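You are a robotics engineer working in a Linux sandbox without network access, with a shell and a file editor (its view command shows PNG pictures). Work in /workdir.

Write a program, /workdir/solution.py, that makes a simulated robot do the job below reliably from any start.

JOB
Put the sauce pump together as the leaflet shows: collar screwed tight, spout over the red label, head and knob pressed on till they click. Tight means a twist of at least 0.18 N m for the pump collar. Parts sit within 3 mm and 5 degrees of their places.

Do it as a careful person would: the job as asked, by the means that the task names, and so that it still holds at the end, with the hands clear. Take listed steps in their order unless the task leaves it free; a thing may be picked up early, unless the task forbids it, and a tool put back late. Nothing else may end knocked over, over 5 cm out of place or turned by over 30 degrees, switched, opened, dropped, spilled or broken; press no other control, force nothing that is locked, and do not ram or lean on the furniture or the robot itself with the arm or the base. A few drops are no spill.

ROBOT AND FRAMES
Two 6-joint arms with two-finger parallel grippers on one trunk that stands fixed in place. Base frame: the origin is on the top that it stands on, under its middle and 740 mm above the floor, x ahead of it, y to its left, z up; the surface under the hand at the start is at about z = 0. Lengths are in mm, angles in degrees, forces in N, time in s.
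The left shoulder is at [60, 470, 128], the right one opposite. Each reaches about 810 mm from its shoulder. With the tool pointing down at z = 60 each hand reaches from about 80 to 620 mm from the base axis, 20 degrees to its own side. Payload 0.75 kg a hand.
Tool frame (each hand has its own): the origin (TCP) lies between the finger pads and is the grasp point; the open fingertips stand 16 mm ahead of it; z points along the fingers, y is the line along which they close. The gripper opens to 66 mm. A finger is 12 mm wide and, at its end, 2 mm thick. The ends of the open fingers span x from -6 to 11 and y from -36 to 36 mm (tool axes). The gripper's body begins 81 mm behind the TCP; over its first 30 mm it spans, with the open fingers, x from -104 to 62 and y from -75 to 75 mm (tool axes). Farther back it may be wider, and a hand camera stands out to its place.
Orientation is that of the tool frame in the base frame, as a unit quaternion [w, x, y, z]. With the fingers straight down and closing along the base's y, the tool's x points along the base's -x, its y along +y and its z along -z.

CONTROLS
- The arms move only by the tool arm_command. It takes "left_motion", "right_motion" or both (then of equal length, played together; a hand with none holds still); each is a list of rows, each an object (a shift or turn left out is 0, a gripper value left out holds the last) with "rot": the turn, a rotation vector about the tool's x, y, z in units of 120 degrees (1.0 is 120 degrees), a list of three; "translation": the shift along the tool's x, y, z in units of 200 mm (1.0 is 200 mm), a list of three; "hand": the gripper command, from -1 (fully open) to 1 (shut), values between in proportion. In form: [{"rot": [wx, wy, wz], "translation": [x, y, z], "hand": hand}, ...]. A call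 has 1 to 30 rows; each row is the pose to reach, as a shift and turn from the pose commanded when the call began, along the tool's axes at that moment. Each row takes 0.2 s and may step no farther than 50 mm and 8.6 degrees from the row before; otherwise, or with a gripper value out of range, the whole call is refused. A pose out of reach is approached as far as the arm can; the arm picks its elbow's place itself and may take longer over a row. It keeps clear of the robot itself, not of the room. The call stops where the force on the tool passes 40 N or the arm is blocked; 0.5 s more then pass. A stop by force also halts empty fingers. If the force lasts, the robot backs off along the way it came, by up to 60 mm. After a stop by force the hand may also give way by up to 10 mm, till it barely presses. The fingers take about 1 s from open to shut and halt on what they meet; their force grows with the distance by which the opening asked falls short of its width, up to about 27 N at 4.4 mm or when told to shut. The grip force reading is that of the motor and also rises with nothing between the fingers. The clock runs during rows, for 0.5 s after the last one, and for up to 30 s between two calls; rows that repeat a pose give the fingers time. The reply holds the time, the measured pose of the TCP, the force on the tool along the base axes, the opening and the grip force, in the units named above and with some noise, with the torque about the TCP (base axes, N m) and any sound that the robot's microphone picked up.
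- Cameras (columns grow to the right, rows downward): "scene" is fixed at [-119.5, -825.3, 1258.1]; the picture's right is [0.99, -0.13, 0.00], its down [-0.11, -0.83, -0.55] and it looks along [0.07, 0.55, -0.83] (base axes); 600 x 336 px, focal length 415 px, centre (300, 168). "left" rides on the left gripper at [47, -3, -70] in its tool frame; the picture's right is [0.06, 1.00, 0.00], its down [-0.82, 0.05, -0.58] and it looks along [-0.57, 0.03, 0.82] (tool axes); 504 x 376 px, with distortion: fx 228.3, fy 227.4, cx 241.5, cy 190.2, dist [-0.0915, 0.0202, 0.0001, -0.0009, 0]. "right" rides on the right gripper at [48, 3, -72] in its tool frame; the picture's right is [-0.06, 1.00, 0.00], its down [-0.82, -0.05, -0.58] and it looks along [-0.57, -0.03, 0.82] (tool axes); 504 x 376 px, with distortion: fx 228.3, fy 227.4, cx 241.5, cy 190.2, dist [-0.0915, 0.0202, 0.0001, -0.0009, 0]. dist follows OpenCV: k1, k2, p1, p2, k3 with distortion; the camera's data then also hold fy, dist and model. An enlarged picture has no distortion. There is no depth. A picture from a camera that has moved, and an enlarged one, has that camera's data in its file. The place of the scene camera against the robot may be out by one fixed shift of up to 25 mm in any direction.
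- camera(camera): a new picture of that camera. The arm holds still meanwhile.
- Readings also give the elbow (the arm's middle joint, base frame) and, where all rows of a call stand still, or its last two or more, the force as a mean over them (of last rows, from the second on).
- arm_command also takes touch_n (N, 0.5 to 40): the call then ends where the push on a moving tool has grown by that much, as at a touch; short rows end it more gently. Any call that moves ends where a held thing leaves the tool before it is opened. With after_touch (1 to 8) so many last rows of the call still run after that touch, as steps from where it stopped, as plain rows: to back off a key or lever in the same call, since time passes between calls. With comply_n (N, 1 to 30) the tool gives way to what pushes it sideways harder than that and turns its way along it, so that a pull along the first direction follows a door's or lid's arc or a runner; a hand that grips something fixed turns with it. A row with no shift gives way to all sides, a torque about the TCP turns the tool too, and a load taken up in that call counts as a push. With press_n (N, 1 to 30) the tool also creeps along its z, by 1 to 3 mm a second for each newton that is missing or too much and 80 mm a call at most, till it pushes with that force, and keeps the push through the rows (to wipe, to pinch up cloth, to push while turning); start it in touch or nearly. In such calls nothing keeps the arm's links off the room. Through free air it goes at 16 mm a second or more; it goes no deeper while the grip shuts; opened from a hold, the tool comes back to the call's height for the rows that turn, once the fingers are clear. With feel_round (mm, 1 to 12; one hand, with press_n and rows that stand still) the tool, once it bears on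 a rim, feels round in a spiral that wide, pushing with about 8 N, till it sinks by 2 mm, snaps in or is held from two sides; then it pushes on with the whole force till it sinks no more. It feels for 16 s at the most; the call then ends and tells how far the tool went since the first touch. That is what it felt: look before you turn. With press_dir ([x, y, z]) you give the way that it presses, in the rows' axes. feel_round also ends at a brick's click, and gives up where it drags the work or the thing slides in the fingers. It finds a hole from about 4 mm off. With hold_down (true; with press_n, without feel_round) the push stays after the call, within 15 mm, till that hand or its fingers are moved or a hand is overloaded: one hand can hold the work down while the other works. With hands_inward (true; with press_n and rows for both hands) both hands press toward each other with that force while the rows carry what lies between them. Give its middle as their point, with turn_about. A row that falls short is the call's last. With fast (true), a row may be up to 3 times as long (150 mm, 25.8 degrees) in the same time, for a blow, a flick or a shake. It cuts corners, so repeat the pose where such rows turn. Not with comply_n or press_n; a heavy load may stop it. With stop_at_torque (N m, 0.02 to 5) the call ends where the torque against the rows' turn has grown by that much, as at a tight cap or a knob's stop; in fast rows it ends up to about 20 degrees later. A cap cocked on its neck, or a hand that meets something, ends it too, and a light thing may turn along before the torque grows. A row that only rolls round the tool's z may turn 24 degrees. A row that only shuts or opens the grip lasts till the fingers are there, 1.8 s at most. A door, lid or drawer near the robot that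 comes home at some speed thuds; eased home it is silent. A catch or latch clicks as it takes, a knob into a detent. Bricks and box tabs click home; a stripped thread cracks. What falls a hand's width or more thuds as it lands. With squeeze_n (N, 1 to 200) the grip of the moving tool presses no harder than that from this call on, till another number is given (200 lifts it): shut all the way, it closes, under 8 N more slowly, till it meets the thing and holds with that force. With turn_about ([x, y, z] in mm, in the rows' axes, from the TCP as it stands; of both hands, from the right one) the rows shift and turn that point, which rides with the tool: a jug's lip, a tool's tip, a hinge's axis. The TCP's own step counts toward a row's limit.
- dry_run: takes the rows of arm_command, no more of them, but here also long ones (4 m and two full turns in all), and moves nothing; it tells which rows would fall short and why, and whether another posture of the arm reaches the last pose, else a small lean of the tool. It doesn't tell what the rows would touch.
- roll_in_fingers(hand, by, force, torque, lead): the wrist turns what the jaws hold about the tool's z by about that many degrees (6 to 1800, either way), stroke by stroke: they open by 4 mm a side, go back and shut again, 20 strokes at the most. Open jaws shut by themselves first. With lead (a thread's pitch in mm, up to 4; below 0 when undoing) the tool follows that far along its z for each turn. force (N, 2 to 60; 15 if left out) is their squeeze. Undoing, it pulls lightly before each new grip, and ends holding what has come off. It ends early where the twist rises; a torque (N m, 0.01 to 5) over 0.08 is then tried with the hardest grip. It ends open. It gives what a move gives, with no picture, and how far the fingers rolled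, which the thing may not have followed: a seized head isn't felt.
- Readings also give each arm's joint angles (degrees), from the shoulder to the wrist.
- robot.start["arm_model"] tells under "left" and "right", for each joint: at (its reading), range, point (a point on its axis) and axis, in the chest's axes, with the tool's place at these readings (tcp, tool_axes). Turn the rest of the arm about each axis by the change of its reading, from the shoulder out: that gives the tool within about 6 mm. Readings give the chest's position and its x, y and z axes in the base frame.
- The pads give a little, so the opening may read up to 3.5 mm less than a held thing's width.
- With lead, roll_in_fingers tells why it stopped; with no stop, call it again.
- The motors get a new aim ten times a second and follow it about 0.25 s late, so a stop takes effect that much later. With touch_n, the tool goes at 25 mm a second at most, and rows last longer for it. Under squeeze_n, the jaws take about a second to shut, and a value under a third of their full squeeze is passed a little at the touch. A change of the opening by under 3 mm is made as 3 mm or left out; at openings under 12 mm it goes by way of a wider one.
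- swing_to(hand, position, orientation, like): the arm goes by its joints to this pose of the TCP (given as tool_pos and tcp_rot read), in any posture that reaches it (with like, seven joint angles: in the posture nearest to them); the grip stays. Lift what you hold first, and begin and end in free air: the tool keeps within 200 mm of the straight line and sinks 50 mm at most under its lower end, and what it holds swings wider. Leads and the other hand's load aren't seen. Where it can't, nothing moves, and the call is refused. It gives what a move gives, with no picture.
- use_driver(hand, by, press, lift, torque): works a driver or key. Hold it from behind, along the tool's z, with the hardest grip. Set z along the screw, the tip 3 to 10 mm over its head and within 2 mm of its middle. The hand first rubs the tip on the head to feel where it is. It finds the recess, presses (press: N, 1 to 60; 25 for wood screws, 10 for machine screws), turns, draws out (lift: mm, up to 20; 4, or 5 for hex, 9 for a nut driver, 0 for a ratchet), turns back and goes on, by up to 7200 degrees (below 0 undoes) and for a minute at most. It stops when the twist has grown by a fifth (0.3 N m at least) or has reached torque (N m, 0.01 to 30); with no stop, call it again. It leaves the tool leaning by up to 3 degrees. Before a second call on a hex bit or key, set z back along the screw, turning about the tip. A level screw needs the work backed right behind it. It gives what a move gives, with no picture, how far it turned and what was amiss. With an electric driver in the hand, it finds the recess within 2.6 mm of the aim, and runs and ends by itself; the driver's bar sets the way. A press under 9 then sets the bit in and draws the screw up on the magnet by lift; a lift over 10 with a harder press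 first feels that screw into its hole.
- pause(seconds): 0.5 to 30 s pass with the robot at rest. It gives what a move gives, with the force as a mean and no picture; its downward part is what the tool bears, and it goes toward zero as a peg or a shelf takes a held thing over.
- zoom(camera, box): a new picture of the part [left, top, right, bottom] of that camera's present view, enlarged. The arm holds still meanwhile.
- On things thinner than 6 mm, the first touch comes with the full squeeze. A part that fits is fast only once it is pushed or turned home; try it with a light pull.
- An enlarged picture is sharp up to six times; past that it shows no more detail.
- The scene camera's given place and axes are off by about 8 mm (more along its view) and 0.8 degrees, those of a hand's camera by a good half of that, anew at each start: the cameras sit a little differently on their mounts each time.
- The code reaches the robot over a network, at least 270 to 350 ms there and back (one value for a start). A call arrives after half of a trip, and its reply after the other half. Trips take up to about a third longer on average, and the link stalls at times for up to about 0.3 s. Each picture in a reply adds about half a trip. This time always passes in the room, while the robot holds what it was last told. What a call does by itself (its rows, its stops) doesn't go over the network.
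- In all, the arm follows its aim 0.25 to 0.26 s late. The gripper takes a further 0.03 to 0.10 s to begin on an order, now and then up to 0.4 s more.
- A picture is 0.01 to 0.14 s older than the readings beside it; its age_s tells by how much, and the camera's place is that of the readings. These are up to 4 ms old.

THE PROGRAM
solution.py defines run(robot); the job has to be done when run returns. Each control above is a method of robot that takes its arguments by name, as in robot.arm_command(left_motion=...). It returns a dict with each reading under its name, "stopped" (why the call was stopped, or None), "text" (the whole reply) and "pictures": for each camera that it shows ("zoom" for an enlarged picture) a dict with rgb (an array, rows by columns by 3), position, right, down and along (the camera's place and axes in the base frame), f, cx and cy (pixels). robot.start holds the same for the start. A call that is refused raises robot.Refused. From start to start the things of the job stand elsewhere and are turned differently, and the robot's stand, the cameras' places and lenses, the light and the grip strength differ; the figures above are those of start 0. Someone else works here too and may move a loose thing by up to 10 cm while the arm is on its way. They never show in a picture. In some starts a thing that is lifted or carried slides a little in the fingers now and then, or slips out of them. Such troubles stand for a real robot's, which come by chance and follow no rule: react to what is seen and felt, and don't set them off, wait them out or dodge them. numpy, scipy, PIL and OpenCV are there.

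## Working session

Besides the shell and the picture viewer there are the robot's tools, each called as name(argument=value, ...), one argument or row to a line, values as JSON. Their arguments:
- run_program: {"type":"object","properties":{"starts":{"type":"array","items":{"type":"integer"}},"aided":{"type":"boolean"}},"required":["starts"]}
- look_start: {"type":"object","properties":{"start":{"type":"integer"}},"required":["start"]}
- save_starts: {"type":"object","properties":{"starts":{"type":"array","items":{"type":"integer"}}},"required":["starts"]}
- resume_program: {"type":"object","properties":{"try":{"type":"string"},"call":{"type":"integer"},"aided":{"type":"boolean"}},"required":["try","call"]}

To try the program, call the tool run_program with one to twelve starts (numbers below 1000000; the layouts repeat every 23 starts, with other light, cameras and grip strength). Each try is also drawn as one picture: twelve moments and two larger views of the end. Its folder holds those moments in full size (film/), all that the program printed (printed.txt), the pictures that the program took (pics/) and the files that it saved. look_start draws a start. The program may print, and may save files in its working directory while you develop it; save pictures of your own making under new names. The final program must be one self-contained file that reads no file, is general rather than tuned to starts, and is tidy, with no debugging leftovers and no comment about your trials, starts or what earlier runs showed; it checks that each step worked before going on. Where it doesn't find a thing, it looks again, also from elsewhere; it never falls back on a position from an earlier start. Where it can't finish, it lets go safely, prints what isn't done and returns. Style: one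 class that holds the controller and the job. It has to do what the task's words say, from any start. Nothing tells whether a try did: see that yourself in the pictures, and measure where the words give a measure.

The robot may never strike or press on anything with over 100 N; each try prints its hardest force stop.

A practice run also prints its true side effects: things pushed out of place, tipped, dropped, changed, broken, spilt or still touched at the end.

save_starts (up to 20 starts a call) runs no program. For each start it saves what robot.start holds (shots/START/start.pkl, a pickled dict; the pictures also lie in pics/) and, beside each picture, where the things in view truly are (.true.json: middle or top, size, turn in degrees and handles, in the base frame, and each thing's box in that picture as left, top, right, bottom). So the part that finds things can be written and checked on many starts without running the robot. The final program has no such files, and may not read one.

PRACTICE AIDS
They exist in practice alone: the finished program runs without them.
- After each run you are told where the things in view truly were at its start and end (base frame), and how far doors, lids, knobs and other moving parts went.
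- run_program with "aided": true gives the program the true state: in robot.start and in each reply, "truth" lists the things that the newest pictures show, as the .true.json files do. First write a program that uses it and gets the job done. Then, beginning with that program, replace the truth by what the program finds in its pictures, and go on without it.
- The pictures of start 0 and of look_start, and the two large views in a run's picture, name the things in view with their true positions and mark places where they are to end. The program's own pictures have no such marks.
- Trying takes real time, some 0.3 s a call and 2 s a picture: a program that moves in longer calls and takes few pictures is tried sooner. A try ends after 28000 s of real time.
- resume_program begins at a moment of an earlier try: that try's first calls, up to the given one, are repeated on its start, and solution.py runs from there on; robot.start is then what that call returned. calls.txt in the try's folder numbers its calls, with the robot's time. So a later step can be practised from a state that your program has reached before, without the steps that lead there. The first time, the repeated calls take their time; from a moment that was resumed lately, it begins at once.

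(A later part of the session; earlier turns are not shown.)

```bash
cd /workdir; cat src/a_geometry.py src/b_shapes.py src/c_parts.py
```

```text
"""Puts the sauce pump together as its leaflet shows.

Every part is known by its shape. It is found by fitting that shape's edges to the pictures,
picked up, measured again in the fingers, and steered to its seat by the hand's camera.
Lengths are in mm and angles in degrees; a pose is a 4 x 4 matrix in the base frame.
"""
import functools
import itertools
import re
from types import SimpleNamespace

import cv2
import numpy as np
from numpy.linalg import inv, norm
from scipy.optimize import least_squares
from scipy.spatial import ConvexHull
from scipy.spatial.distance import cdist
from scipy.spatial.transform import Rotation

# ---------------------------------------------------------------- poses

X, Y, Z = np.eye(3)


def unit(v):
    return np.asarray(v, float) / max(norm(v), 1e-9)


def wrap(angle):
    return (angle + 180) % 360 - 180


def heading(v):
    return np.degrees(np.arctan2(v[1], v[0]))


def angle_between(a, b):
    return np.degrees(np.arctan2(norm(np.cross(a, b)), np.dot(a, b)))


def turn(rotvec):
    """The pose that turns by a rotation vector."""
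    T = np.eye(4)
    T[:3, :3] = cv2.Rodrigues(np.radians(np.asarray(rotvec, float)))[0]
    return T


def shift(v):
    T = np.eye(4)
    T[:3, 3] = v
    return T


def rotvec_of(T):
    return Rotation.from_matrix(T[:3, :3]).as_rotvec(degrees=True)


def apply(T, points):
    return np.asarray(points, float) @ T[:3, :3].T + T[:3, 3]


def swing(a, b):
    """The least turn that takes direction a to direction b."""
    axis = np.cross(a, b)
    if norm(axis) < 1e-6:
        axis = np.cross(a, [0.6, 0.8, 0.01])
    return turn(unit(axis) * angle_between(a, b))


def nudged(T, step, about=None):
    """T shifted by step[:3] and turned by step[3:], in base axes, about a point (its origin)."""
    about = T[:3, 3] if about is None else about
    return shift(about + step[:3]) @ turn(step[3:]) @ shift(-about) @ T


def gap_between(A, B):
    """The step that nudges pose A into pose B."""
    return np.r_[B[:3, 3] - A[:3, 3], rotvec_of(B @ inv(A))]


def blend(A, B, share):
    return nudged(A, gap_between(A, B) * share)


# ---------------------------------------------------------------- shapes

RASTER = 0.1


def solid(profile, core=(0, 0), frame=None, drawn=None):
    """A profile of (radius, height, crease) swept round an axis, or round a rectangular core.

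    The profile runs up the outside and down the inside; crease tells how well an edge shows
    where it is not an outline. A piece that is drawn by a function of its own hides nothing."""
    profile = np.array([(*p, 0)[:3] for p in profile], float)
    low = profile[:, 1].min()
    cells = np.round((profile[:, :2] - [0, low]) / RASTER).astype(np.int32) + [3, 3]
    cells[profile[:, 0] == 0, 0] = 0
    mask = np.zeros(cells.max(0)[::-1] + 4, np.uint8)
    cv2.fillPoly(mask, [cells], 1)
    frame = np.eye(4) if frame is None else frame
    half = (profile[:, 1].max() - low) / 2
    piece = SimpleNamespace(profile=profile, core=np.array(core, float), low=low, frame=frame, drawn=drawn,
                            middle=apply(frame, Z * (low + half)),
                            radius=np.hypot(half, norm(core) + profile[:, 0].max()),
                            mask=cv2.erode(mask, np.ones((5, 5), np.uint8)) > 0)
    piece.points = points_on(piece)
    return piece


def tube(a, b, radius, rounded=False):
    length = norm(np.subtract(b, a))
    dome = [(1, 0), (0.87, 0.5), (0.5, 0.87), (0, 1)] if rounded else [(1, 0), (0, 0)]
    return solid([(0, 0), (radius, 0), *(radius * np.array(dome) + [0, length])],
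                 frame=shift(a) @ swing(Z, unit(np.subtract(b, a))))


def curve_rows(points, weight):
    along = np.gradient(points, axis=0)
    return np.c_[points, along / norm(along, axis=1, keepdims=True), np.broadcast_to(weight, len(points))]


def coil(radius, wire, pitch, length):
    """A spring of nine turns. Its edges are its wire's and its outline; any just beyond count against it."""
    outer = radius + wire
    profile = [(0, 0), (outer, 0), (outer, length), (0, length)]
    outline = solid([(0, wire), (outer, wire, 1), (outer, length - wire, 1), (0, length - wire)])
    beyond = solid([(0, -6), (outer + 0.5, -6), (outer + 2.5, -4), (outer + 2.5, length + 4),
                    (outer + 0.5, length + 6), (0, length + 6)])

    def drawn(eye, spacing):
        turns = np.linspace(-4.5, 4.5, int(18 * np.pi * radius / max(2 * spacing, 1.5)))
        heights = length / 2 + np.clip(turns * pitch, wire - length / 2, length / 2 - wire)
        points = np.c_[radius * np.cos(2 * np.pi * turns), radius * np.sin(2 * np.pi * turns), heights]
        side = np.cross(np.gradient(points, axis=0), points - eye)
        side *= wire / norm(side, axis=1, keepdims=True)
        sideways = norm(unit(eye - Z * length / 2)[:2]) ** 2
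        weight = np.where(points[:, :2] @ eye[:2] > 0, 1, 0.5) * sideways
        return np.vstack([curve_rows(points + way * side, weight) for way in (-1, 1)]
                         + [piece_edges(piece, eye, spacing) * np.r_[np.ones(6), worth]
                            for piece, worth in ((outline, 1 - 0.6 * sideways), (beyond, -0.6))])
    return solid(profile, drawn=drawn)


def mirror_ball(radius):
    """A polished ball; the horizon that it mirrors shows better than its outline."""
    def drawn(eye, spacing):
        level = np.pad(rim_path(np.zeros(2), radius, spacing)[1], ((0, 0), (0, 1)))
        toward = unit(eye - Z * radius)
        horizon = level + toward
        horizon /= norm(horizon, axis=1, keepdims=True)
        return np.vstack([curve_rows(radius * (Z + horizon), 1),
                          curve_rows(radius * (Z + apply(swing(Z, toward), level)), 0.6)])
    return solid(radius * np.array([(0, 0), (0.7, 0.3), (1, 1), (0.7, 1.7), (0, 2)]), drawn=drawn)


def block(corners, crease=0):
    """The convex body round these corners."""
    corners = np.array(corners, float)
    hull = ConvexHull(corners)
    seams = [(corners[np.delete(hull.simplices[a], k)], a, b)
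             for a, beside in enumerate(hull.neighbors) for k, b in enumerate(beside)
             if a < b and hull.equations[a, :3] @ hull.equations[b, :3] < 0.99]
    middle = corners.mean(0)
    return SimpleNamespace(profile=None, drawn=None, faces=hull.equations, seams=seams, crease=crease,
                           middle=middle, radius=norm(corners - middle, axis=1).max())


def placed(shape, T):
    """A shape of swept pieces, moved to pose T."""
    return [SimpleNamespace(**{**vars(piece), 'frame': T @ piece.frame, 'middle': apply(T, piece.middle)})
            for piece in shape]


def within(piece, points):
    """Which of these points, in the part's axes, lie inside the piece."""
    p = apply(inv(piece.frame), points)
    out = np.maximum(np.abs(p[..., :2]) - piece.core, 0)
    rows, columns = piece.mask.shape
    i = np.clip((p[..., 2] - piece.low) / RASTER + 3.5, 0, rows - 1).astype(int)
    j = np.clip(np.hypot(out[..., 0], out[..., 1]) / RASTER + 3.5, 0, columns - 1).astype(int)
    return piece.mask[i, j]


def hidden(piece, points, eye):
    """Which of these points, in the part's axes, the piece hides from the eye."""
    if piece.drawn:
        return np.zeros(len(points), bool)
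    if piece.profile is None:
        here, there = (p @ piece.faces[:, :3].T + piece.faces[:, 3] + 0.1 for p in (points, eye))
        cuts = here / np.where(here == there, 1e-9, here - there)
        return (np.where(here > 0, np.where(there > 0, 2, cuts), 0).max(1)
                < np.where((here <= 0) & (there > 0), cuts, 1).min(1))
    to_piece = inv(piece.frame)
    p, e = apply(to_piece, points), apply(to_piece, eye)
    reach = piece.core + piece.profile[:, 0].max()
    box = np.array([[*-reach, piece.low], [*reach, piece.profile[:, 1].max()]])
    with np.errstate(divide='ignore', invalid='ignore'):
        cuts = (box[:, None] - p) / (e - p)
    enter, leave = np.maximum(cuts.min(0).max(1), 0), np.minimum(cuts.max(0).min(1), 1)
    crossing = np.flatnonzero(leave > enter)
    result = np.zeros(len(p), bool)
    shares = enter[crossing, None] + (leave - enter)[crossing, None] * np.linspace(0, 1, 48) ** 1.5
    rays = points[crossing, None] + shares[..., None] * (eye - points[crossing])[:, None]
    result[crossing] = within(piece, rays).any(1)
    return result


def rim_path(core, radius, spacing):
    """Points round a rim, with their outward directions."""
    count = 4 * max(3, int(np.pi * radius / 2 / spacing))
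    azimuth = (np.arange(count) + 0.5) * 2 * np.pi / count
    outward = [np.c_[np.cos(azimuth), np.sin(azimuth)]]
    centres = [np.sign(outward[0]) * core]
    for axis, side in itertools.product((0, 1), (-1, 1)):
        count = int(2 * core[axis] / spacing)
        centre, way = np.zeros((2, count, 2))
        centre[:, axis] = np.linspace(-core[axis], core[axis], count)
        centre[:, 1 - axis], way[:, 1 - axis] = side * core[1 - axis], side
        centres.append(centre)
        outward.append(way)
    outward = np.vstack(outward)
    return np.vstack(centres) + radius * outward, outward


def block_edges(piece, eye, spacing):
    facing = piece.faces[:, :3] @ eye + piece.faces[:, 3] > 0
    rows = [np.zeros((0, 7))]
    for (start, end), a, b in piece.seams:
        weight = 1 if facing[a] != facing[b] else piece.crease * facing[a]
        count = int(norm(end - start) / spacing + 0.5) * (weight > 0)
        rows.append(np.c_[start + np.outer((np.arange(count) + 0.5) / max(count, 1), end - start),
                          np.tile([*unit(end - start), weight], (count, 1))])
    return np.vstack(rows)


def piece_edges(piece, eye, spacing):
    """Rows of point, direction and weight for the outlines and creases that face the eye."""
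    if piece.drawn:
        return piece.drawn(eye, spacing)
    if piece.profile is None:
        return block_edges(piece, eye, spacing)
    eye = apply(inv(piece.frame), eye)
    corners = piece.profile[:, :2]
    runs = np.roll(corners, -1, 0) - corners
    normals = np.c_[runs[:, 1], -runs[:, 0]] / np.maximum(norm(runs, axis=1), 1e-9)[:, None]
    rows = [np.zeros((0, 7))]
    for k, (r, z, crease) in enumerate(piece.profile):
        if r > 0:
            flat, out = rim_path(piece.core, r, spacing)
            toward = ((eye[:2] - flat) * out).sum(1)
            before, after = (n[0] * toward + n[1] * (eye[2] - z) > 0 for n in normals[[k - 1, k]])
            weight = np.where(before != after, 1.0, crease * (before & after))
            height = np.full(len(flat), z)
            rows.append(np.c_[flat, height, -out[:, 1], out[:, 0], 0 * height, weight][weight > 0])
        count = int(norm(runs[k]) / spacing + 0.5)
        if normals[k, 0] < 0.05 or not count:
            continue
        radii, heights = (corners[k] + np.outer((np.arange(count) + 0.5) / count, runs[k])).T
        quarters = list(itertools.product((-1, 1), (-1, 1))) if piece.core.any() else [(0, 0)]
        for quarter, side in itertools.product(quarters, (-1, 1)):
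            centre = piece.core * quarter
            away = eye[:2] - centre
            cosine = (r - normals[k, 1] / normals[k, 0] * (eye[2] - z)) / max(norm(away), 1e-6)
            if abs(cosine) < 1:
                azimuth = np.radians(heading(away)) + side * np.arccos(cosine)
                out = np.array([np.cos(azimuth), np.sin(azimuth)])
                if (out * quarter >= 0).all():
                    along = np.tile([*unit(np.r_[runs[k, 0] * out, runs[k, 1]]), 1], (count, 1))
                    rows.append(np.c_[centre + np.outer(radii, out), heights, along])
    rows = np.vstack(rows)
    return np.c_[apply(piece.frame, rows[:, :3]), rows[:, 3:6] @ piece.frame[:3, :3].T, rows[:, 6]]


def distance_to(piece, points):
    """How far these points, in the part's axes, are outside the piece."""
    if piece.profile is None:
        return (points @ piece.faces[:, :3].T + piece.faces[:, 3]).max(1)
    p = apply(inv(piece.frame), points)
    flat = np.c_[norm(np.maximum(np.abs(p[:, :2]) - piece.core, 0), axis=1), p[:, 2]]
    corners = piece.profile[:, :2]
    runs = np.roll(corners, -1, 0) - corners
    offsets = flat[:, None] - corners
    shares = np.clip((offsets * runs).sum(2) / np.maximum((runs ** 2).sum(1), 1e-9), 0, 1)
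    return norm(offsets - shares[..., None] * runs, axis=2).min(1) * np.where(within(piece, points), -1, 1)


def points_on(piece):
    """Points on a swept piece's rims and walls, in the part's axes."""
    corners = piece.profile[:, :2]
    spots = np.vstack([corners, (corners[1:] + corners[:-1]) / 2])
    rims = [np.pad(rim_path(piece.core, r, 20)[0], ((0, 0), (0, 1)), constant_values=z)
            for r, z in spots[np.unique(np.round(spots / 3), axis=0, return_index=True)[1]]]
    return apply(piece.frame, np.vstack(rims))


# ---------------------------------------------------------------- the things on the table

BLUE, RED, YELLOW, BLACK, PALE = range(5)
GREYS = (PALE, BLACK)
BOARD = 8.0


def part(shape, colours, share=0.7, period=0, lying=(), holds=(), phases=(0,), seat=0, **details):
    """A thing with its origin at the middle of its foot.

    share of it has one of the colours; it looks the same after a turn by period degrees (0: any);
    lying lists the directions in it that point up when it lies; holds are its round places for
    the fingers, best first, as (height, width)."""
    hull = np.vstack([piece.points for piece in shape])
    middle = (hull.min(0) + hull.max(0)) / 2
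    inside = np.random.default_rng(0).uniform(shape[0].points.min(0), shape[0].points.max(0), (3000, 3))
    rests = [swing(up, Z) @ shift(-middle) for up in (Z, *lying)]
    rests = [shift(-Z * apply(T, hull)[:, 2].min()) @ T for T in rests]
    return SimpleNamespace(shape=shape, colours=colours, share=share, period=period, rests=rests, holds=holds,
                           inside=inside[within(shape[0], inside)][:100], phases=phases, hull=hull, middle=middle, radius=norm(hull - middle, axis=1).max(),
                           **{'seat': seat, 'loose': seat, **details})


def socket(x, y, outer, inner, height):
    return solid([(inner, BOARD), (outer, BOARD, 0.3), (outer, height, 0.5), (inner, height, 0.5)],
                 frame=shift([x, y, 0]))


MAT = solid([(0, 0), (12, 0), (12, BOARD, 0.5), (0, BOARD)], (88, 103))
# A part goes on its mate. Over the table, its foot is at the height entry when they meet, at loose when
# it is let go, and at seat in the end. face gives the height and the gap at which fingertips press on it.
PARTS = {
    'mat': part([MAT], [BLUE], 0.4, 180),
    'board': part([MAT, socket(60, 70, 19.6, 16.8, 53), socket(0, 70, 15.8, 13.5, 26),
                   socket(-62, 70, 8.2, 6.9, 30), socket(-62, -72, 7, 4, 17)], [BLUE], period=360),
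    'crock': part([solid([(0, 0), (12, 0), (15.2, 3.5), (16, 119.6), (15.6, 120), (11, 120, 0.3),
                          (10.6, 119.6, 0.3), (9.6, 6), (0, 6)], (59, 40))], [PALE], period=180),
    'lid': part([solid([(0, 8), (18.3, 8), (18.3, 11, 0.7), (0, 11)], (58.7, 39.7)),
                 solid([(16.5, 11), (21.9, 11, 0.3), (22.3, 27, 0.3), (20.4, 29, 0.5), (18, 29, 0.5), (16.5, 27.2, 0.7)]),
                 solid([(0, 0), (7, 0), (9.5, 8), (0, 8)], (59, 40))],
                GREYS, 0.5, 180, holds=[(21, 44)], mate='crock', entry=120, seat=112, face=(29, 37)),
    'cylinder': part([solid([(0, 0), (7, 0), (16, 14), (16, 118), (19.5, 118, 0.3), (19.5, 128, 0.5),
                             (15, 128, 0.3), (13, 126, 0.7), (13, 30), (9, 30), (9, 14), (0, 11)])],
                     GREYS, lying=[X + 0.03 * Z], holds=[(127, 39), (124, 39), (104, 32), (88, 32), (64, 32)], mate='lid', entry=141, seat=23, face=(128, 32)),
    'ball': part([mirror_ball(7.5)], GREYS, 0.4, holds=[(10, 15)], mate='cylinder', entry=151, seat=34.5, loose=149.5),
    'spring': part([coil(11, 0.85, 7.6, 62)], GREYS, 0.3, lying=[X], holds=[(54, 24), (44, 24), (34, 24)], phases=(0, 90, 180, 270),
                   mate='cylinder', entry=151, seat=59, loose=108),
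    'piston': part([solid([(0, 0), (8, 0), (12.6, 6.8), (12.6, 24.5, 0.5), (7, 24.5, 0.2), (7, 73.5, 0.3),
                           (5.3, 73.5), (5.3, 83.5, 0.2), (3.6, 86, 0.3), (0, 86)])],
                   GREYS, lying=[X - 0.12 * Z], holds=[(64, 14), (54, 14), (44, 14), (16, 25)], mate='cylinder', entry=151, seat=115, face=(86, 0)),
    'collar': part([solid([(23.5, 0), (27, 0), (27, 24.4), (25.6, 26, 0.5), (7.6, 26, 0.7), (7.6, 22.4), (23.5, 22.4)])],
                   [BLACK], holds=[(15, 54), (22, 54)], mate='piston', entry=179, seat=129, loose=137),
    'ring': part([solid([(7.5, 0), (14, 0), (14, 14, 0.7), (9, 14, 0.3), (7.5, 12.6, 0.7)])],
                 [YELLOW], holds=[(10.5, 28), (14, 28)], mate='piston', entry=201, seat=155, face=(14, 20)),
    'head': part([solid([(5.5, 0, 0.3), (14, 0, 0.3), (14, 28.7), (13.5, 29.7, 0.3), (5, 29.7), (5, 37),
                         (3.5, 39, 0.2), (0, 39), (0, 13), (5.5, 13)]),
                  tube([0, -13, 20.8], [0, -64, 18.5], 5.5, True), tube([0, -64.6, 18.3], [0, -70.6, 6.6], 5.5)],
                 [BLACK], 0.4, 360, lying=[0.13 * Y + X, 0.13 * Y - X], holds=[(18, 28), (6, 28), (38.5, 10), (41, 10)],
                 mate='piston', entry=201, seat=188.5, loose=194, face=(29.7, 17)),
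    'knob': part([solid([(0, 0), (18.5, 0), (19, 0.5), (19, 12.6, 0.3), (13.2, 18, 0.3), (0, 18)])],
                 [RED], holds=[(10, 38), (14, 38)], mate='head', entry=227.5, seat=218.3, loose=222, face=(18, 12)),
}
BASES = ('board', 'mat', 'crock')
STEPS = tuple(name for name in PARTS if name not in BASES)
# The robot's pole and the feet of its arms; behind the pole is the space where the leaflet stands.
ROBOT = [solid([(0, 0), (50, 0), (50, 48), (42, 50), (42, 105), (0, 105)]), tube(0 * Z, 600 * Z, 22)]
for foot in (shift([60, -470, 0]), shift([60, 470, 0])):
    ROBOT += [solid([(0, 0), (104, 0), (104, 20), (0, 20)], frame=foot),
              solid([(0, 0), (74, 0), (66, 90), (55, 160), (0, 160)], frame=foot),
              solid([(0, 0), (20, 0), (20, 45), (0, 45)], (35, 35), foot @ shift([-115, 0, 0]))]
FIXTURES = ROBOT + [solid([(0, 0), (20, 0), (20, 420), (0, 420)], (300, 100), turn(Z * 45) @ shift([-200, 215, 0]))]


def on_table(points):
    """Whether these points lie over the part of the table, askew to the robot, that it works on."""
    along, across = points[..., 0] + points[..., 1], points[..., 0] - points[..., 1]
    return (np.abs(across) < 560) & (-720 < along) & (along < 1000)
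```

```bash
cd /workdir; cat src/d_vision.py src/e_arm.py
```

```text
# ---------------------------------------------------------------- pictures

BINS = 8


def make_view(picture, pose):
    """A picture without distortion, taken from that pose (x right, y down, z along)."""
    rgb, f, cx, cy = picture['rgb'], picture['f'], picture['cx'], picture['cy']
    if 'dist' in picture:
        lens = np.array([[f, 0, cx], [0, picture['fy'], cy], [0, 0, 1]])
        rgb = cv2.undistort(rgb, lens, np.array(picture['dist']), None,
                            np.array([[f, 0, cx], [0, f, cy], [0, 0, 1]]))
    smooth = cv2.GaussianBlur(rgb.astype(np.float32), (0, 0), 1.0)
    slopes = np.dstack([cv2.Scharr(smooth, -1, 1, 0), cv2.Scharr(smooth, -1, 0, 1)]) / 32
    steepness = norm(slopes, axis=2)
    return SimpleNamespace(rgb=rgb, pose=pose, f=f, centre=np.array([cx, cy]) - 0.5, slopes=slopes,
                           size=np.array(rgb.shape[1::-1]), maps={}, screens=[], steepness=steepness,
                           grain=max(0.5, np.percentile(steepness, 40)))


def project(view, points):
    local = apply(inv(view.pose), points)
    return view.centre + view.f * local[..., :2] / np.maximum(local[..., 2:], 1)


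def in_frame(view, pixels, margin=3):
    return ((pixels > margin) & (pixels < view.size - 1 - margin)).all(-1)


def sight(view, pixels):
    """The directions in which these pixels look."""
    flat = (np.asarray(pixels, float) - view.centre) / view.f
    return np.concatenate([flat, np.ones_like(flat[..., :1])], -1) @ view.pose[:3, :3].T


def on_level(view, pixels, height):
    rays = sight(view, pixels)
    return view.pose[:3, 3] + rays * (height - view.pose[2, 3]) / rays[..., 2:]


def sample(image, pixels):
    pixels = pixels.astype(np.float32)
    return cv2.remap(image, pixels[..., 0], pixels[..., 1], cv2.INTER_LINEAR,
                     borderMode=cv2.BORDER_REPLICATE)


def edge_strength(view, slopes, normals):
    """From 0 to 1: how clearly these colour slopes show an edge with these normals."""
    across = slopes[..., :3] * normals[..., :1] + slopes[..., 3:] * normals[..., 1:]
    across = np.einsum('...i,...i', across, across)
    whole = np.einsum('...i,...i', slopes, slopes) + 1e-6
    return across / (across + np.float32(2.5 * view.grain) ** 2) * (across / whole) ** 3, across


def edge_maps(view, reach, dense=False):
    """For each of some directions, from 0 to 255: how near a pixel lies to such edges, or how dense they are."""
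    key = reach | 1, dense
    if 'edges' not in view.maps:
        angles = np.arange(BINS) * np.pi / BINS
        normals = np.c_[np.cos(angles), np.sin(angles)].astype(np.float32)
        view.maps['edges'] = [(255 * edge_strength(view, view.slopes, n)[0]).astype(np.uint8) for n in normals]
    if key not in view.maps:
        patch = np.ones((reach | 1, reach | 1), np.uint8)
        view.maps[key] = np.array([cv2.blur(m if dense else cv2.dilate(cv2.blur(m, (3, 3)), patch), patch.shape)
                                   for m in view.maps['edges']])
    return view.maps[key]


def unhidden(view, points, screens):
    """Which of these points lie in the picture and behind none of the (shape, pose) screens."""
    eye = view.pose[:3, 3]
    keep = in_frame(view, project(view, points)) & ((points - eye) @ view.pose[:3, 2] > 10)
    for shape, T in screens:
        for piece in shape:
            keep[keep] = ~hidden(piece, apply(inv(T), points[keep]), apply(inv(T), eye))
    return keep


def edges_seen(view, shape, T, pitch=5):
    """The edge points of a shape at pose T that the view shows, about pitch pixels apart."""
    eye = view.pose[:3, 3]
    spacing = pitch * norm(T[:3, 3] - eye) / view.f
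    rows = np.vstack([piece_edges(piece, apply(inv(T), eye), spacing) for piece in shape])
    points = apply(T, rows[:, :3])
    keep = unhidden(view, points, [(shape, T)] + view.screens)
    rows, points = rows[keep], points[keep]
    pixels = project(view, points)
    along = project(view, points + 0.05 * rows[:, 3:6] @ T[:3, :3].T) - pixels
    along /= norm(along, axis=1, keepdims=True) + 1e-12
    moves = [np.tile(axis, (len(points), 1)) for axis in np.eye(3)]
    moves += [np.radians(np.cross(axis, points - T[:3, 3])) for axis in np.eye(3)]
    motion = np.stack([(project(view, points + 0.01 * m) - pixels) * 100 for m in moves], -1)
    return SimpleNamespace(pixels=pixels, along=along, normals=along[:, ::-1] * [1, -1],
                           weights=rows[:, 6], motion=motion, points=points)


def draw_from(edges, count, rng):
    """Some of the edge points, drawn by their weights, with their shares and the bins of their directions."""
    sizes = np.abs(edges.weights)
    pick = np.searchsorted(np.cumsum(sizes), (rng.permutation(count) + 0.5) * sizes.sum() / count)
    signs = np.sign(edges.weights[pick])
    bins = np.round(np.arctan2(*edges.normals[pick].T[::-1]) * BINS / np.pi).astype(int) % BINS
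    return pick, signs / max(1, (signs > 0).sum()), bins


def search_pose(view, shape, T, spread):
    """The pose near T whose edges lie best on the picture's; spread's columns are likely steps."""
    edges = edges_seen(view, shape, T)
    if len(edges.pixels) < 12:
        return T
    rng = np.random.default_rng(0)
    pick, weights, bins = draw_from(edges, 160, rng)
    pixels = edges.pixels[pick]
    motion = (edges.motion[pick] @ spread).reshape(2 * len(pick), -1)
    _, sizes, ways = np.linalg.svd(motion / np.sqrt(len(pick)), full_matrices=False)
    motion = (motion @ ways.T).astype(np.float32)
    reach = 2
    while np.prod(np.maximum(1, 3 * sizes / reach)) > 5000:
        reach *= 2
    guesses = rng.normal(size=(5000, len(sizes))) * 1.2
    for reach in [reach >> k for k in range(reach.bit_length())] + [1]:
        at = pixels + 0.5 + (guesses.astype(np.float32) @ motion.T).reshape(len(guesses), -1, 2)
        at = np.clip(at, 0, view.size - 1).astype(np.int32)
        scores = edge_maps(view, reach)[bins, at[..., 1], at[..., 0]] @ weights / 255
        best = guesses[np.argsort(0.008 * (guesses ** 2).sum(1) - scores)[:80]]
        scatter = np.minimum(0.6, 0.4 * reach / (sizes + 1e-6))
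        guesses = np.vstack([best, np.repeat(best, 25, 0) + rng.normal(size=(2000, len(sizes))) * scatter])
    return nudged(T, spread @ ways.T @ guesses[0])


def match_edges(view, edges, reach):
    """How far off, in pixels, the picture shows each edge point, and how clearly."""
    steps = np.arange(-2 * reach - 1, 2 * reach + 2) / 2
    across = edges.pixels[:, None] + steps[:, None] * edges.normals[:, None]
    spots = [across + k * edges.along[:, None] for k in (-2, 0, 2)]
    slopes = np.dstack([sum(sample(part, s) for s in spots) / 3
                        for part in (view.slopes[..., :3].copy(), view.slopes[..., 3:].copy())])
    strength, power = edge_strength(view, slopes, edges.normals[:, None])
    size = np.sqrt(power)
    peak = (size[:, 1:-1] >= size[:, :-2]) & (size[:, 1:-1] > size[:, 2:])
    worth = peak * strength[:, 1:-1] * size[:, 1:-1] ** 0.3 * np.exp(-(steps[1:-1] / reach) ** 2)
    row, k = np.arange(len(size)), worth.argmax(1) + 1
    left, middle, right = size[row, k - 1], size[row, k], size[row, k + 1]
    fine = np.clip((right - left) / np.maximum(2 * (2 * middle - left - right), 1e-6), -0.5, 0.5)
    return steps[k] + fine / 2, strength[row, k] * (worth.max(1) > 0)


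def refine_pose(views, shape, T, spread, guess=None, reaches=(4, 3, 2, 2)):
    """Pulls the shape's edges on to those of the views. T and spread tell what was known before.

    The fit holds the pose, the share of the edges that was seen, and the pose's covariance."""
    pose = T if guess is None else guess
    state = np.linalg.lstsq(spread, gap_between(T, pose), rcond=None)[0]
    fit = SimpleNamespace(pose=pose, seen=0.0, count=0, cover=spread @ spread.T)
    for reach in reaches:
        found = [(edges, *match_edges(view, edges, reach)) for view in views
                 for edges in [edges_seen(view, shape, fit.pose)] if len(edges.pixels)]
        if sum(len(offs) for _, offs, _ in found) < 12:
            return fit
        slope = np.vstack([np.einsum('ni,nij->nj', e.normals, e.motion) for e, _, _ in found]) @ spread
        weights = np.concatenate([e.weights for e, _, _ in found])
        offs, clear = (np.concatenate([f[k] for f in found]) for k in (1, 2))
        step = np.zeros(len(state))
        for scale in (reach, reach / 2, reach / 3, reach / 3):
            trust = np.maximum(weights, 0) * clear / (1 + ((offs - slope @ step) / scale) ** 2) ** 2 / 4
            normal = slope.T @ (slope * trust[:, None]) + np.eye(len(state))
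            step = np.linalg.solve(normal, slope.T @ (trust * offs) - state)
        state = state + step
        near = np.exp(-((offs - slope @ step) / 1.5) ** 2)
        fit = SimpleNamespace(pose=nudged(fit.pose, spread @ step), count=len(offs),
                              seen=clear * near @ weights / max(1, weights[weights > 0].sum()),
                              cover=spread @ inv(normal) @ spread.T)
    return fit


def fit_pose(view, shape, T, spread):
    guess = search_pose(view, shape, T, spread)
    if norm(gap_between(T, guess)) > 6:
        guess = search_pose(view, shape, guess, 0.4 * spread)
    return refine_pose([view], shape, T, spread, guess)


def spread_of(shifts, turns, lever=(0, 0, 0)):
    """Independent likely steps along and about the base axes, of a point that far from the pivot."""
    sizes = np.r_[np.broadcast_to(shifts, 3), np.broadcast_to(turns, 3)]
    steps = np.eye(6)
    steps[:3, 3:] = np.radians(np.cross(np.eye(3), lever)).T
    return (steps * sizes)[:, sizes > 0]


def spread_in(frame, shifts, turns, T):
    """Likely steps of a part at T along the axes of a frame, and about them."""
    return np.kron(np.eye(2), frame[:3, :3]) @ spread_of(shifts, turns, apply(inv(frame), T[:3, 3]))


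def colours_of(view):
    """The colour class of each pixel."""
    if 'colours' not in view.maps:
        r, g, b = cv2.split(cv2.blur(view.rgb, (3, 3)).astype(np.float32) + 6)
        tests = {BLUE: (b > 1.55 * r) & (b > 1.2 * g), RED: (r > 1.8 * g) & (r > 1.8 * b),
                 YELLOW: (g > 1.7 * b) & (r > 1.7 * b), BLACK: r + g + b < 280}
        view.maps['colours'] = np.select(list(tests.values()), list(tests), PALE).astype(np.uint8)
    return view.maps['colours']


def cells_of(view, points):
    """Rows and columns of the pixels that show these points, or of the nearest at the border."""
    at = np.clip(project(view, points) + 0.5, 0, view.size - 1).astype(np.int32)
    return at[..., 1], at[..., 0]


def explain(view, clouds, grain):
    """Marks the outlines of these clouds of points as known, and maps how far a pixel is from any edge.

    grain is the size of a pixel on the table."""
    known = np.zeros(view.size[::-1], np.uint8)
    for points in clouds:
        ahead = points[(points - view.pose[:3, 3]) @ view.pose[:3, 2] > 20]
        if len(ahead) > 2:
            cv2.fillConvexPoly(known, cv2.convexHull(np.round(project(view, ahead)).astype(np.int32)), 1)
    view.unknown = cv2.dilate(known, np.ones((5, 5), np.uint8)) == 0
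    busy = cv2.medianBlur(((view.steepness > 4 * view.grain) & view.unknown).astype(np.uint8), 3)
    view.calm = cv2.distanceTransform(1 - busy, cv2.DIST_L2, 3) * grain


def colour_match(view, part, points):
    """From 0 to 1: whether enough of these points on a part (last axis but one) have its colours."""
    right = np.isin(np.arange(PALE + 1), part.colours)
    return np.minimum(1, right[colours_of(view)[cells_of(view, points)]].mean(-1) / part.share)


def body_points(view, part, T):
    """Points inside a part's main piece at pose T that nothing else hides."""
    points = apply(T, part.inside)
    return points[unhidden(view, points, view.screens)]


def scan(view, part, T, offsets, step, twist):
    """The score and pose with which a part shows best, shifted from T by about one of the offsets.

    The offsets lie step apart; the part may also be turned by up to twist about the vertical.
    Edges that belong to known things count less, and so do those where edges are everywhere."""
    edges = edges_seen(view, part.shape, T)
    inner = body_points(view, part, T)
    if len(edges.pixels) < 12 or len(inner) < 8:
        return 0, T
    rng = np.random.default_rng(0)
    pick, weights, bins = draw_from(edges, 96, rng)
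    middle = apply(T, part.middle)
    points = edges.points[pick]
    swirl = np.radians(np.cross(Z, points - middle))
    reach = int(1.2 * step * view.f / norm(middle - view.pose[:3, 3]))
    moves = np.c_[offsets, np.zeros(len(offsets))]
    for count, reach, keep, copies, scatter in ((24, reach, 200, 1, 0), (96, reach, 12, 50, 0.6),
                                                (96, 2, 6, 40, 0.2), (96, 1, 1, 1, 0)):
        shifts = moves[:, None, :3] + moves[:, None, 3:] * swirl[:count]
        cells = cells_of(view, points[:count] + shifts)
        shown = edge_maps(view, reach)[(bins[:count], *cells)] / 255 - edge_maps(view, 21, True)[(bins[:count], *cells)] / 255
        scores = (shown * (0.5 + 0.5 * view.unknown[cells])) @ np.maximum(weights[:count], -1.0 * (reach < 3))
        scores *= colour_match(view, part, inner[:count // 2] + moves[:, None, :3])
        moves = np.repeat(moves[np.argsort(-scores)[:keep]], copies, 0)
        moves += rng.normal(size=moves.shape) * [step, step, 0, twist] * scatter
    return scores.max(), nudged(T, np.r_[moves[0, :3], 0, 0, moves[0, 3]], middle)

# ---------------------------------------------------------------- the arm

UPPER_ARM, FOREARM, WRIST = np.array([59.55, 0, 300]), 300.0, 200.0
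LOWEST = np.array([-172, -100, 8, -172, 12, -172])
HIGHEST = np.array([172, 67, 170, 172, 122, 172])
FINGERS_DOWN = np.diag([-1.0, 1, -1, 1])
OPENING = 66.0
PAD = np.array([3.5, 0, 9])
# How far each joint's aim must lead it: by friction, by friction per N m and by give per N m.
FRICTION = np.array([0.30, 0.26, 0.26, 0.10, 0.12, 0.27])
LOAD_FRICTION = np.array([0, 0.062, 0.062, 0.05, 0.05, 0])
GIVE = np.array([0, 0.2, 0.18, 0.7, 0.7, 0.7])
# The likely size of the arm's errors: joint zeros, bending per N m, its foot and its tool.
ARM_ERRORS = np.r_[2, 1, 1, 4, 3, 3, 0, 0.08, 0.1, 0.5, 0.5, 0, [1.5] * 3, [0.2] * 3, [2] * 3, [1] * 3]


def small_pose(step):
    return shift(step[:3]) @ turn(step[3:])


def link_poses(arm, q):
    """The poses of waist, upper arm, forearm, its roll, wrist and tool at joint angles q."""
    links = [(arm.shoulder, Z * arm.side), (0 * Z, Y), (UPPER_ARM, Y),
             (Z * FOREARM, Z * arm.side), (0 * Z, Y), (Z * WRIST, Z * arm.side)]
    return list(itertools.accumulate((small_pose(np.r_[offset, axis * angle])
                                      for (offset, axis), angle in zip(links, q)), np.matmul))


def joints_for(arm, T):
    """The joint angles, elbow up, that put the tool at T. An arm too short ends up stretched."""
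    wrist = apply(T, -Z * WRIST) - arm.shoulder
    upper, crank = norm(UPPER_ARM), np.degrees(np.arctan2(UPPER_ARM[0], UPPER_ARM[2]))
    bend = np.arccos(np.clip((wrist @ wrist - upper ** 2 - FOREARM ** 2) / (2 * upper * FOREARM), -1, 1))
    rise = np.arctan2(norm(wrist[:2]), wrist[2]) - np.arctan2(FOREARM * np.sin(bend),
                                                              upper + FOREARM * np.cos(bend))
    waist, rise, bend = heading(wrist), np.degrees(rise), np.degrees(bend)
    M = inv(turn(Z * waist) @ turn(Y * (rise + bend))) @ T
    roll, pitch, spin = heading(M[:2, 2]), angle_between(Z, M[:3, 2]), heading([-M[2, 0], M[2, 1]])
    return np.array([arm.side * waist, rise - crank, bend + crank, arm.side * roll, pitch, arm.side * spin])


def joint_loads(arm, q):
    """The torque of the arm's weight on each joint, in N m."""
    links = link_poses(arm, q)
    weights = [(1, 7.8, apply(links[1], UPPER_ARM / 2)), (2, 6.9, apply(links[2], Z * FOREARM / 2)),
               (5, 6.9, apply(links[5], [-15, 0, -110]))]
    axes = [links[k][:3, 1] if k in (1, 2, 4) else links[k][:3, 2] * arm.side for k in range(6)]
    moments = [sum(weight * (middle - links[k][:3, 3]) for link, weight, middle in weights if link >= k)
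               for k in range(6)]
    return np.array([m[0] * a[1] - m[1] * a[0] for m, a in zip(moments, axes)]) / 1000


def friction_at(arm, q):
    return FRICTION + LOAD_FRICTION * np.abs(joint_loads(arm, q))


def true_pose(arm, q, errors):
    """Where the tool truly is when the joints read q."""
    tool = link_poses(arm, q + errors[:6] + errors[6:12] * joint_loads(arm, q))[-1]
    return nudged(tool, errors[12:18], arm.shoulder) @ small_pose(errors[18:])


def readings_for(arm, T):
    """What the joints read when the tool is truly at T."""
    flange = nudged(T @ inv(small_pose(arm.errors[18:])), -arm.errors[12:18], arm.shoulder)
    q = joints_for(arm, flange) - arm.errors[:6]
    return q - arm.errors[6:12] * joint_loads(arm, q)


def joint_margin(q):
    """The degrees left to the nearest end of a joint's useful range; a straight elbow counts."""
    return min((q - LOWEST).min(), (HIGHEST - q).min(), q[2] - 24)


def tool_pose(point, facing, lean=0, roll=0):
    """The tool at a point, its fingers leaning from straight down toward the heading it faces."""
    return shift(point) @ turn(Z * facing) @ turn(-Y * lean) @ FINGERS_DOWN @ turn(Z * roll)


@functools.lru_cache(maxsize=None)
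def grip_pose(azimuth, lean, height, shallow):
    """The tool's pose, in a part's axes, with its pads on the part's axis at a height."""
    return tool_pose(Z * height, azimuth, lean) @ shift(-PAD - Z * shallow)


def finger_corners(side, gap):
    tip = itertools.product((-1.3, 8.7), (0, 1.9), [16])
    root = itertools.product((-23.5, 20.3), (6.2, 30.3), [-45])
    return np.array([(x, side * (y + gap / 2), z) for x, y, z in (*tip, *root)])


def fingers(gap):
    return [block(finger_corners(side, gap)) for side in (-1, 1)]


@functools.lru_cache
def hand_balls(gap):
    """Rows of middle and radius of balls, in tool axes, that together stand for the hand."""
    balls = [(52, 0, -76, 17), (-78, 0, -112, 31), (-45, 0, -120, 20)]
    balls += [(0, 0, z, 38) for z in (-130, -165, -200)]
    balls += [(x, y, -98, 17) for x in (-9, 9) for y in range(-60, 61, 20)]
    for side in (-1, 1):
        tip, root = np.split(finger_corners(side, gap), 2)
        for share in (0, 0.07, 0.15, 0.27, 0.42, 0.6, 0.8):
            ring = tip + share * (root - tip)
            balls += [(*p, 0) for p in (*ring, *(ring[:2] + ring[2:]) / 2)]
        balls += [(x, side * (gap / 2 + 16), z, 13) for x in (-12, 12) for z in (-48, -70)]
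    return np.array(balls, float)


def arm_balls(arm, q):
    links = link_poses(arm, q)
    fore = [(*apply(links[2], Z * FOREARM * share), 34) for share in np.linspace(0, 0.88, 7)]
    upper = [(*apply(links[1], UPPER_ARM * share), 34) for share in (0.5, 0.75)]
    return np.array(fore + upper)


def moved_balls(T, balls):
    return np.c_[apply(T, balls[:, :3]), balls[:, 3]]


def apart(balls, others):
    return (cdist(balls[:, :3], others[:, :3]) - balls[:, 3:] - others[:, 3]).min()


def distances(points, obstacles, enough):
    """How far each point is from the nearest of the (shape, pose) obstacles, up to enough."""
    least = np.array(np.broadcast_to(enough, len(points)), float)
    for shape, T in obstacles:
        local = apply(inv(T), points)
        for piece in shape:
            near = norm(local - piece.middle, axis=1) - piece.radius < least
            if near.any():
                least[near] = np.minimum(least[near], distance_to(piece, local[near]))
    return least


def clearance(balls, obstacles, enough):
    """The least distance from the balls to the table top and the obstacles, up to enough."""
    points, radii = balls[:, :3], balls[:, 3]
    return (distances(points, obstacles, np.minimum(points[:, 2], enough + radii)) - radii).min()
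```

```bash
cd /workdir; cat src/m_motion.py
```

```text
# ---------------------------------------------------------------- the controller and the job

HANDS = ('left', 'right')
TILE = 220
TILES = [np.array([x, y, 0.0]) for x in range(-220, 500, TILE) for y in range(-440, 500, TILE) if -760 < x - y < 760 and y - x < 500]
SCENE_ERRORS = np.r_[[15] * 3, [0.8] * 3]
LOG = open('log.txt', 'w', buffering=1)
HOME = np.array([0.0, -19, 91, 0, 109, 0])
HOVER = 55
SURE, FOUND, CERTAIN = 0.33, 0.42, 0.58
SEARCH_ORDER = ('knob', 'ring', 'collar', 'lid', 'cylinder', 'head', 'piston', 'spring', 'ball')
PITCH = 3.0
TIGHT = 0.36
INSIDE = ('ball', 'spring')
CLICKING = ('head', 'knob')
SINKING = ('cylinder', 'spring', 'piston')
SPOUT = np.array([0, -48, 20.5])
LEANS = (0, 15, -15, 30, -30, 45, -45, 60, -60, 75, -75, 90, -90)


class Trouble(Exception):
    """A step has not worked; lost names a thing whose place is no longer known."""

    def __init__(self, what, lost=None):
        super().__init__(what)
        self.lost = lost


def other(hand):
    return HANDS[hand == 'left']


def camera_pose(picture):
    T = shift(picture['position'])
    axes = np.array([picture['right'], picture['down'], picture['along']]).T
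    T[:3, :3] = Rotation.from_matrix(axes).as_matrix()
    return T


def read_pose(reply, hand):
    T = shift(reply[hand + '_tool_pos'])
    T[:3, :3] = Rotation.from_quat(np.roll(reply[hand + '_tcp_rot'], -1)).as_matrix()
    return T


class PumpJob:
    def __init__(self, robot):
        self.robot = robot
        start = robot.start
        self.lenses = {name: start['pictures'][name] for name in (*HANDS, 'scene')}
        self.scene_error = np.zeros(6)
        self.arms = {}
        for hand in HANDS:
            model = start['arm_model'][hand]
            self.arms[hand] = SimpleNamespace(
                side=np.sign(model['axis'][0][2]), errors=np.zeros(len(ARM_ERRORS)), aim=None,
                shoulder=np.round(np.add(model['point'][1], start['chest position'])),
                mount=inv(read_pose(start, hand)) @ camera_pose(self.lenses[hand]), held=None, hold=None)
        self.places = {}
        self.mounted = []
        self.last_seen = {}
        self.clicked = set()
        self.step, self.failures = None, 0
        self.rng = np.random.default_rng(0)
        self.take_in(start)

    # ------------------------------------------------------------ moving

    def take_in(self, reply):
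        self.reply = reply
        if re.search('heard:.*(snap|click)', reply.get('text', '')):
            self.clicked.add(self.step)
        for hand, arm in self.arms.items():
            arm.q = joints_for(arm, read_pose(reply, hand))
            arm.gap = reply[hand + '_finger_gap']
        return reply

    def whim(self):
        """A factor that varies the choice among options the more, the more often the step has failed."""
        return np.exp(self.rng.normal() * 0.12 * min(self.failures, 4))

    def tool(self, hand):
        arm = self.arms[hand]
        return true_pose(arm, arm.q, arm.errors)

    def command(self, hand, rows, **options):
        return self.take_in(self.robot.arm_command(**{hand + '_motion': rows}, **options))

    def aim_for(self, hand, q, lead):
        """The pose to command so that the soft, rubbing joints stand at q."""
        arm = self.arms[hand]
        return link_poses(arm, q - GIVE * joint_loads(arm, q) + lead)[-1]

    def play(self, hand, aims, touching=False, **options):
        """Commands these poses, one a row. Tells whether nothing stopped the arm.

        Rows count from the pose last commanded, which in free air is best told from where the arm is."""
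        arm = self.arms[hand]
        if not touching or arm.aim is None:
            arm.aim = self.aim_for(hand, arm.q, 0)
        for first in range(0, len(aims), 30):
            steps = inv(arm.aim) @ aims[first:first + 30]
            rows = [{'translation': (s[:3, 3] / 200).tolist(), 'rot': (rotvec_of(s) / 120).tolist()} for s in steps]
            arm.aim = arm.aim @ steps[-1]
            if self.command(hand, rows, **options)['stopped']:
                print('stopped', self.reply['stopped'], file=LOG)
                arm.aim = None
                return False
        return True

    def follow(self, hand, path, **options):
        """Moves along a path of joint angles; each joint's aim leads it by its friction till the end."""
        arm = self.arms[hand]
        lead, last, aims = np.zeros(6), arm.q, []
        for q in path:
            moving = np.abs(q - last) > 0.03
            lead = np.where(moving, np.sign(q - last) * friction_at(arm, q), lead)
            last = np.where(moving, q, last)
            aims.append(self.aim_for(hand, q, lead))
        return self.play(hand, aims + aims[-1:] * 2 + [self.aim_for(hand, path[-1], 0)], **options)

    def joint_path(self, hand, a, b, pace=38):
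        """Joint angles from a to b, so close that each is a row's step from the last."""
        arm = self.arms[hand]
        tools = [link_poses(arm, a + (b - a) * share)[-1] for share in np.linspace(0, 1, 9)]
        steps = np.array([gap_between(*pair) for pair in zip(tools, tools[1:])])
        count = int(8 * max(norm(steps[:, :3], axis=1).max() / pace, norm(steps[:, 3:], axis=1).max() / 6.5)) + 1
        return [a + (b - a) * (k + 1) / count for k in range(count)]

    def line_path(self, hand, A, B, pace):
        step = gap_between(A, B)
        count = int(max(norm(step[:3]) / pace, norm(step[3:]) / min(pace / 2, 6.5))) + 1
        return [readings_for(self.arms[hand], blend(A, B, (k + 1) / count)) for k in range(count)]

    def glide(self, hand, T, pace=10, **options):
        """Moves the tool straight to T, by pace mm a row."""
        return self.follow(hand, self.line_path(hand, self.tool(hand), T, pace), **options)

    def settle(self, hand, T, **options):
        """Shakes the friction out of the joints, so that the tool comes to rest at T."""
        arm = self.arms[hand]
        q = readings_for(arm, T)
        band = friction_at(arm, q) * [1, 1, -1, 1, 1, 1]
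        swings = np.repeat(np.linspace(1.5, 0.5, 10) * (-1) ** np.arange(10), 2)
        return self.play(hand, [self.aim_for(hand, q, band * s) for s in (*swings, 0)], **options)

    def note(self, *args):
        pass

    def note2(self, *args):
        pass

    def set_gap(self, hand, gap, **options):
        self.command(hand, [{'hand': 1 - 2 * min(gap, OPENING) / OPENING}], **options)

    def poses(self):
        """Where all the known things are, whether they stand or are held."""
        return {**self.places, **{arm.held: self.tool(hand) @ arm.hold for hand, arm in self.arms.items() if arm.held}}

    def obstacles(self, *but):
        return [(FIXTURES, np.eye(4))] + [(PARTS[name].shape, T) for name, T in self.places.items() if name not in but]

    def room(self, hand, q, obstacles, gap=None, load=None, enough=30):
        """The clearance of an arm at joint angles q, with a load of points in its tool's axes."""
        arm, second = self.arms[hand], self.arms[other(hand)]
        T = true_pose(arm, q, arm.errors)
        balls = moved_balls(T, hand_balls(arm.gap if gap is None else gap))
        if load is not None:
            balls = np.vstack([balls, np.c_[apply(T, load), np.zeros(len(load))]])
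        own = arm_balls(arm, q)
        others = np.vstack([arm_balls(second, second.q),
                            moved_balls(self.tool(other(hand)), hand_balls(second.gap))])
        whole = np.vstack([balls, own])
        return min(clearance(whole, obstacles, enough), apart(whole, others), apart(balls, own[-2:]))

    def load(self, hand):
        arm = self.arms[hand]
        return apply(arm.hold, PARTS[arm.held].hull) if arm.held else None

    @staticmethod
    def detours(start, goal):
        """Lists of postures to pass on the way between two, the plain ones first."""
        raised = [np.maximum(q - [0, 22, 0, 0, 0, 0], LOWEST) for q in (start, goal)]
        folded = [np.r_[q[0], HOME[1:5], q[5]] for q in (start, goal)]
        yield from ([], raised[:1], raised[1:], raised, [raised[0], *folded, raised[1]])
        rng = np.random.default_rng(0)
        for k in range(600):
            size = np.array([1, 1.5, 1.5, 1, 1.5, 0]) * (8 + k / 25)
            yield [np.clip(start + (goal - start) * share + rng.normal(size=6) * size - [0, 10, 0, 0, 0, 0], LOWEST, HIGHEST)
                   for share in np.sort(rng.uniform(size=1 + k % 2))]

    def travel(self, hand, goal):
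        """Takes an arm through free air to these joint angles."""
        start = self.arms[hand].q
        room = functools.partial(self.room, hand, obstacles=self.obstacles(), load=self.load(hand), enough=45)
        first, last = room(start), room(goal)
        best, most = None, -12
        for vias in self.detours(start, goal):
            stops = [start, *vias, goal]
            path = [q for a, b in zip(stops, stops[1:]) for q in self.joint_path(hand, a, b)]
            spare = np.inf
            for k in np.random.default_rng(0).permutation(len(path)):
                spare = min(spare, room(path[k]) - min(34, first + 4 * k, last + 4 * (len(path) - 1 - k)) + 0.01)
                if spare < most:
                    break
            if spare > most:
                best, most = path, spare
            if most >= -2:
                break
        if not best:
            raise Trouble(f'the {hand} arm has no free way')
        if not self.follow(hand, best):
            raise Trouble(f'the {hand} arm was stopped on its way')

    def rest(self, hand):
        if np.abs(self.arms[hand].q - HOME).max() > 5:
            self.travel(hand, HOME)

    def go(self, hand, T):
        self.rest(other(hand))
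        self.travel(hand, readings_for(self.arms[hand], T))

    def slide(self, hand, T, pace=10, **options):
        if not self.glide(hand, T, pace, **options):
            raise Trouble(f'the {hand} hand was stopped')

    def steer(self, hand, T, within=0.9):
        """Brings the tool to rest at T, as nearly as some tries allow."""
        for _ in range(6):
            if norm(gap_between(self.tool(hand), T)[:3] * [1, 1, 0.4]) < within:
                return
            self.settle(hand, T)

    def swivel(self, hand, axis, T, angle, **options):
        """Takes the tool by an angle round the upright through a point, so that it ends at T."""
        count = int(abs(angle) / 6.5) + 1
        path = [nudged(T, np.r_[0, 0, 0, 0, 0, angle * ((k + 1) / count - 1)], axis) for k in range(count)]
        return self.follow(hand, [readings_for(self.arms[hand], P) for P in path], **options)

    def back_off(self, hand, gap):
        self.set_gap(hand, gap)
        self.slide(hand, self.tool(hand) @ shift(-40 * Z))
```

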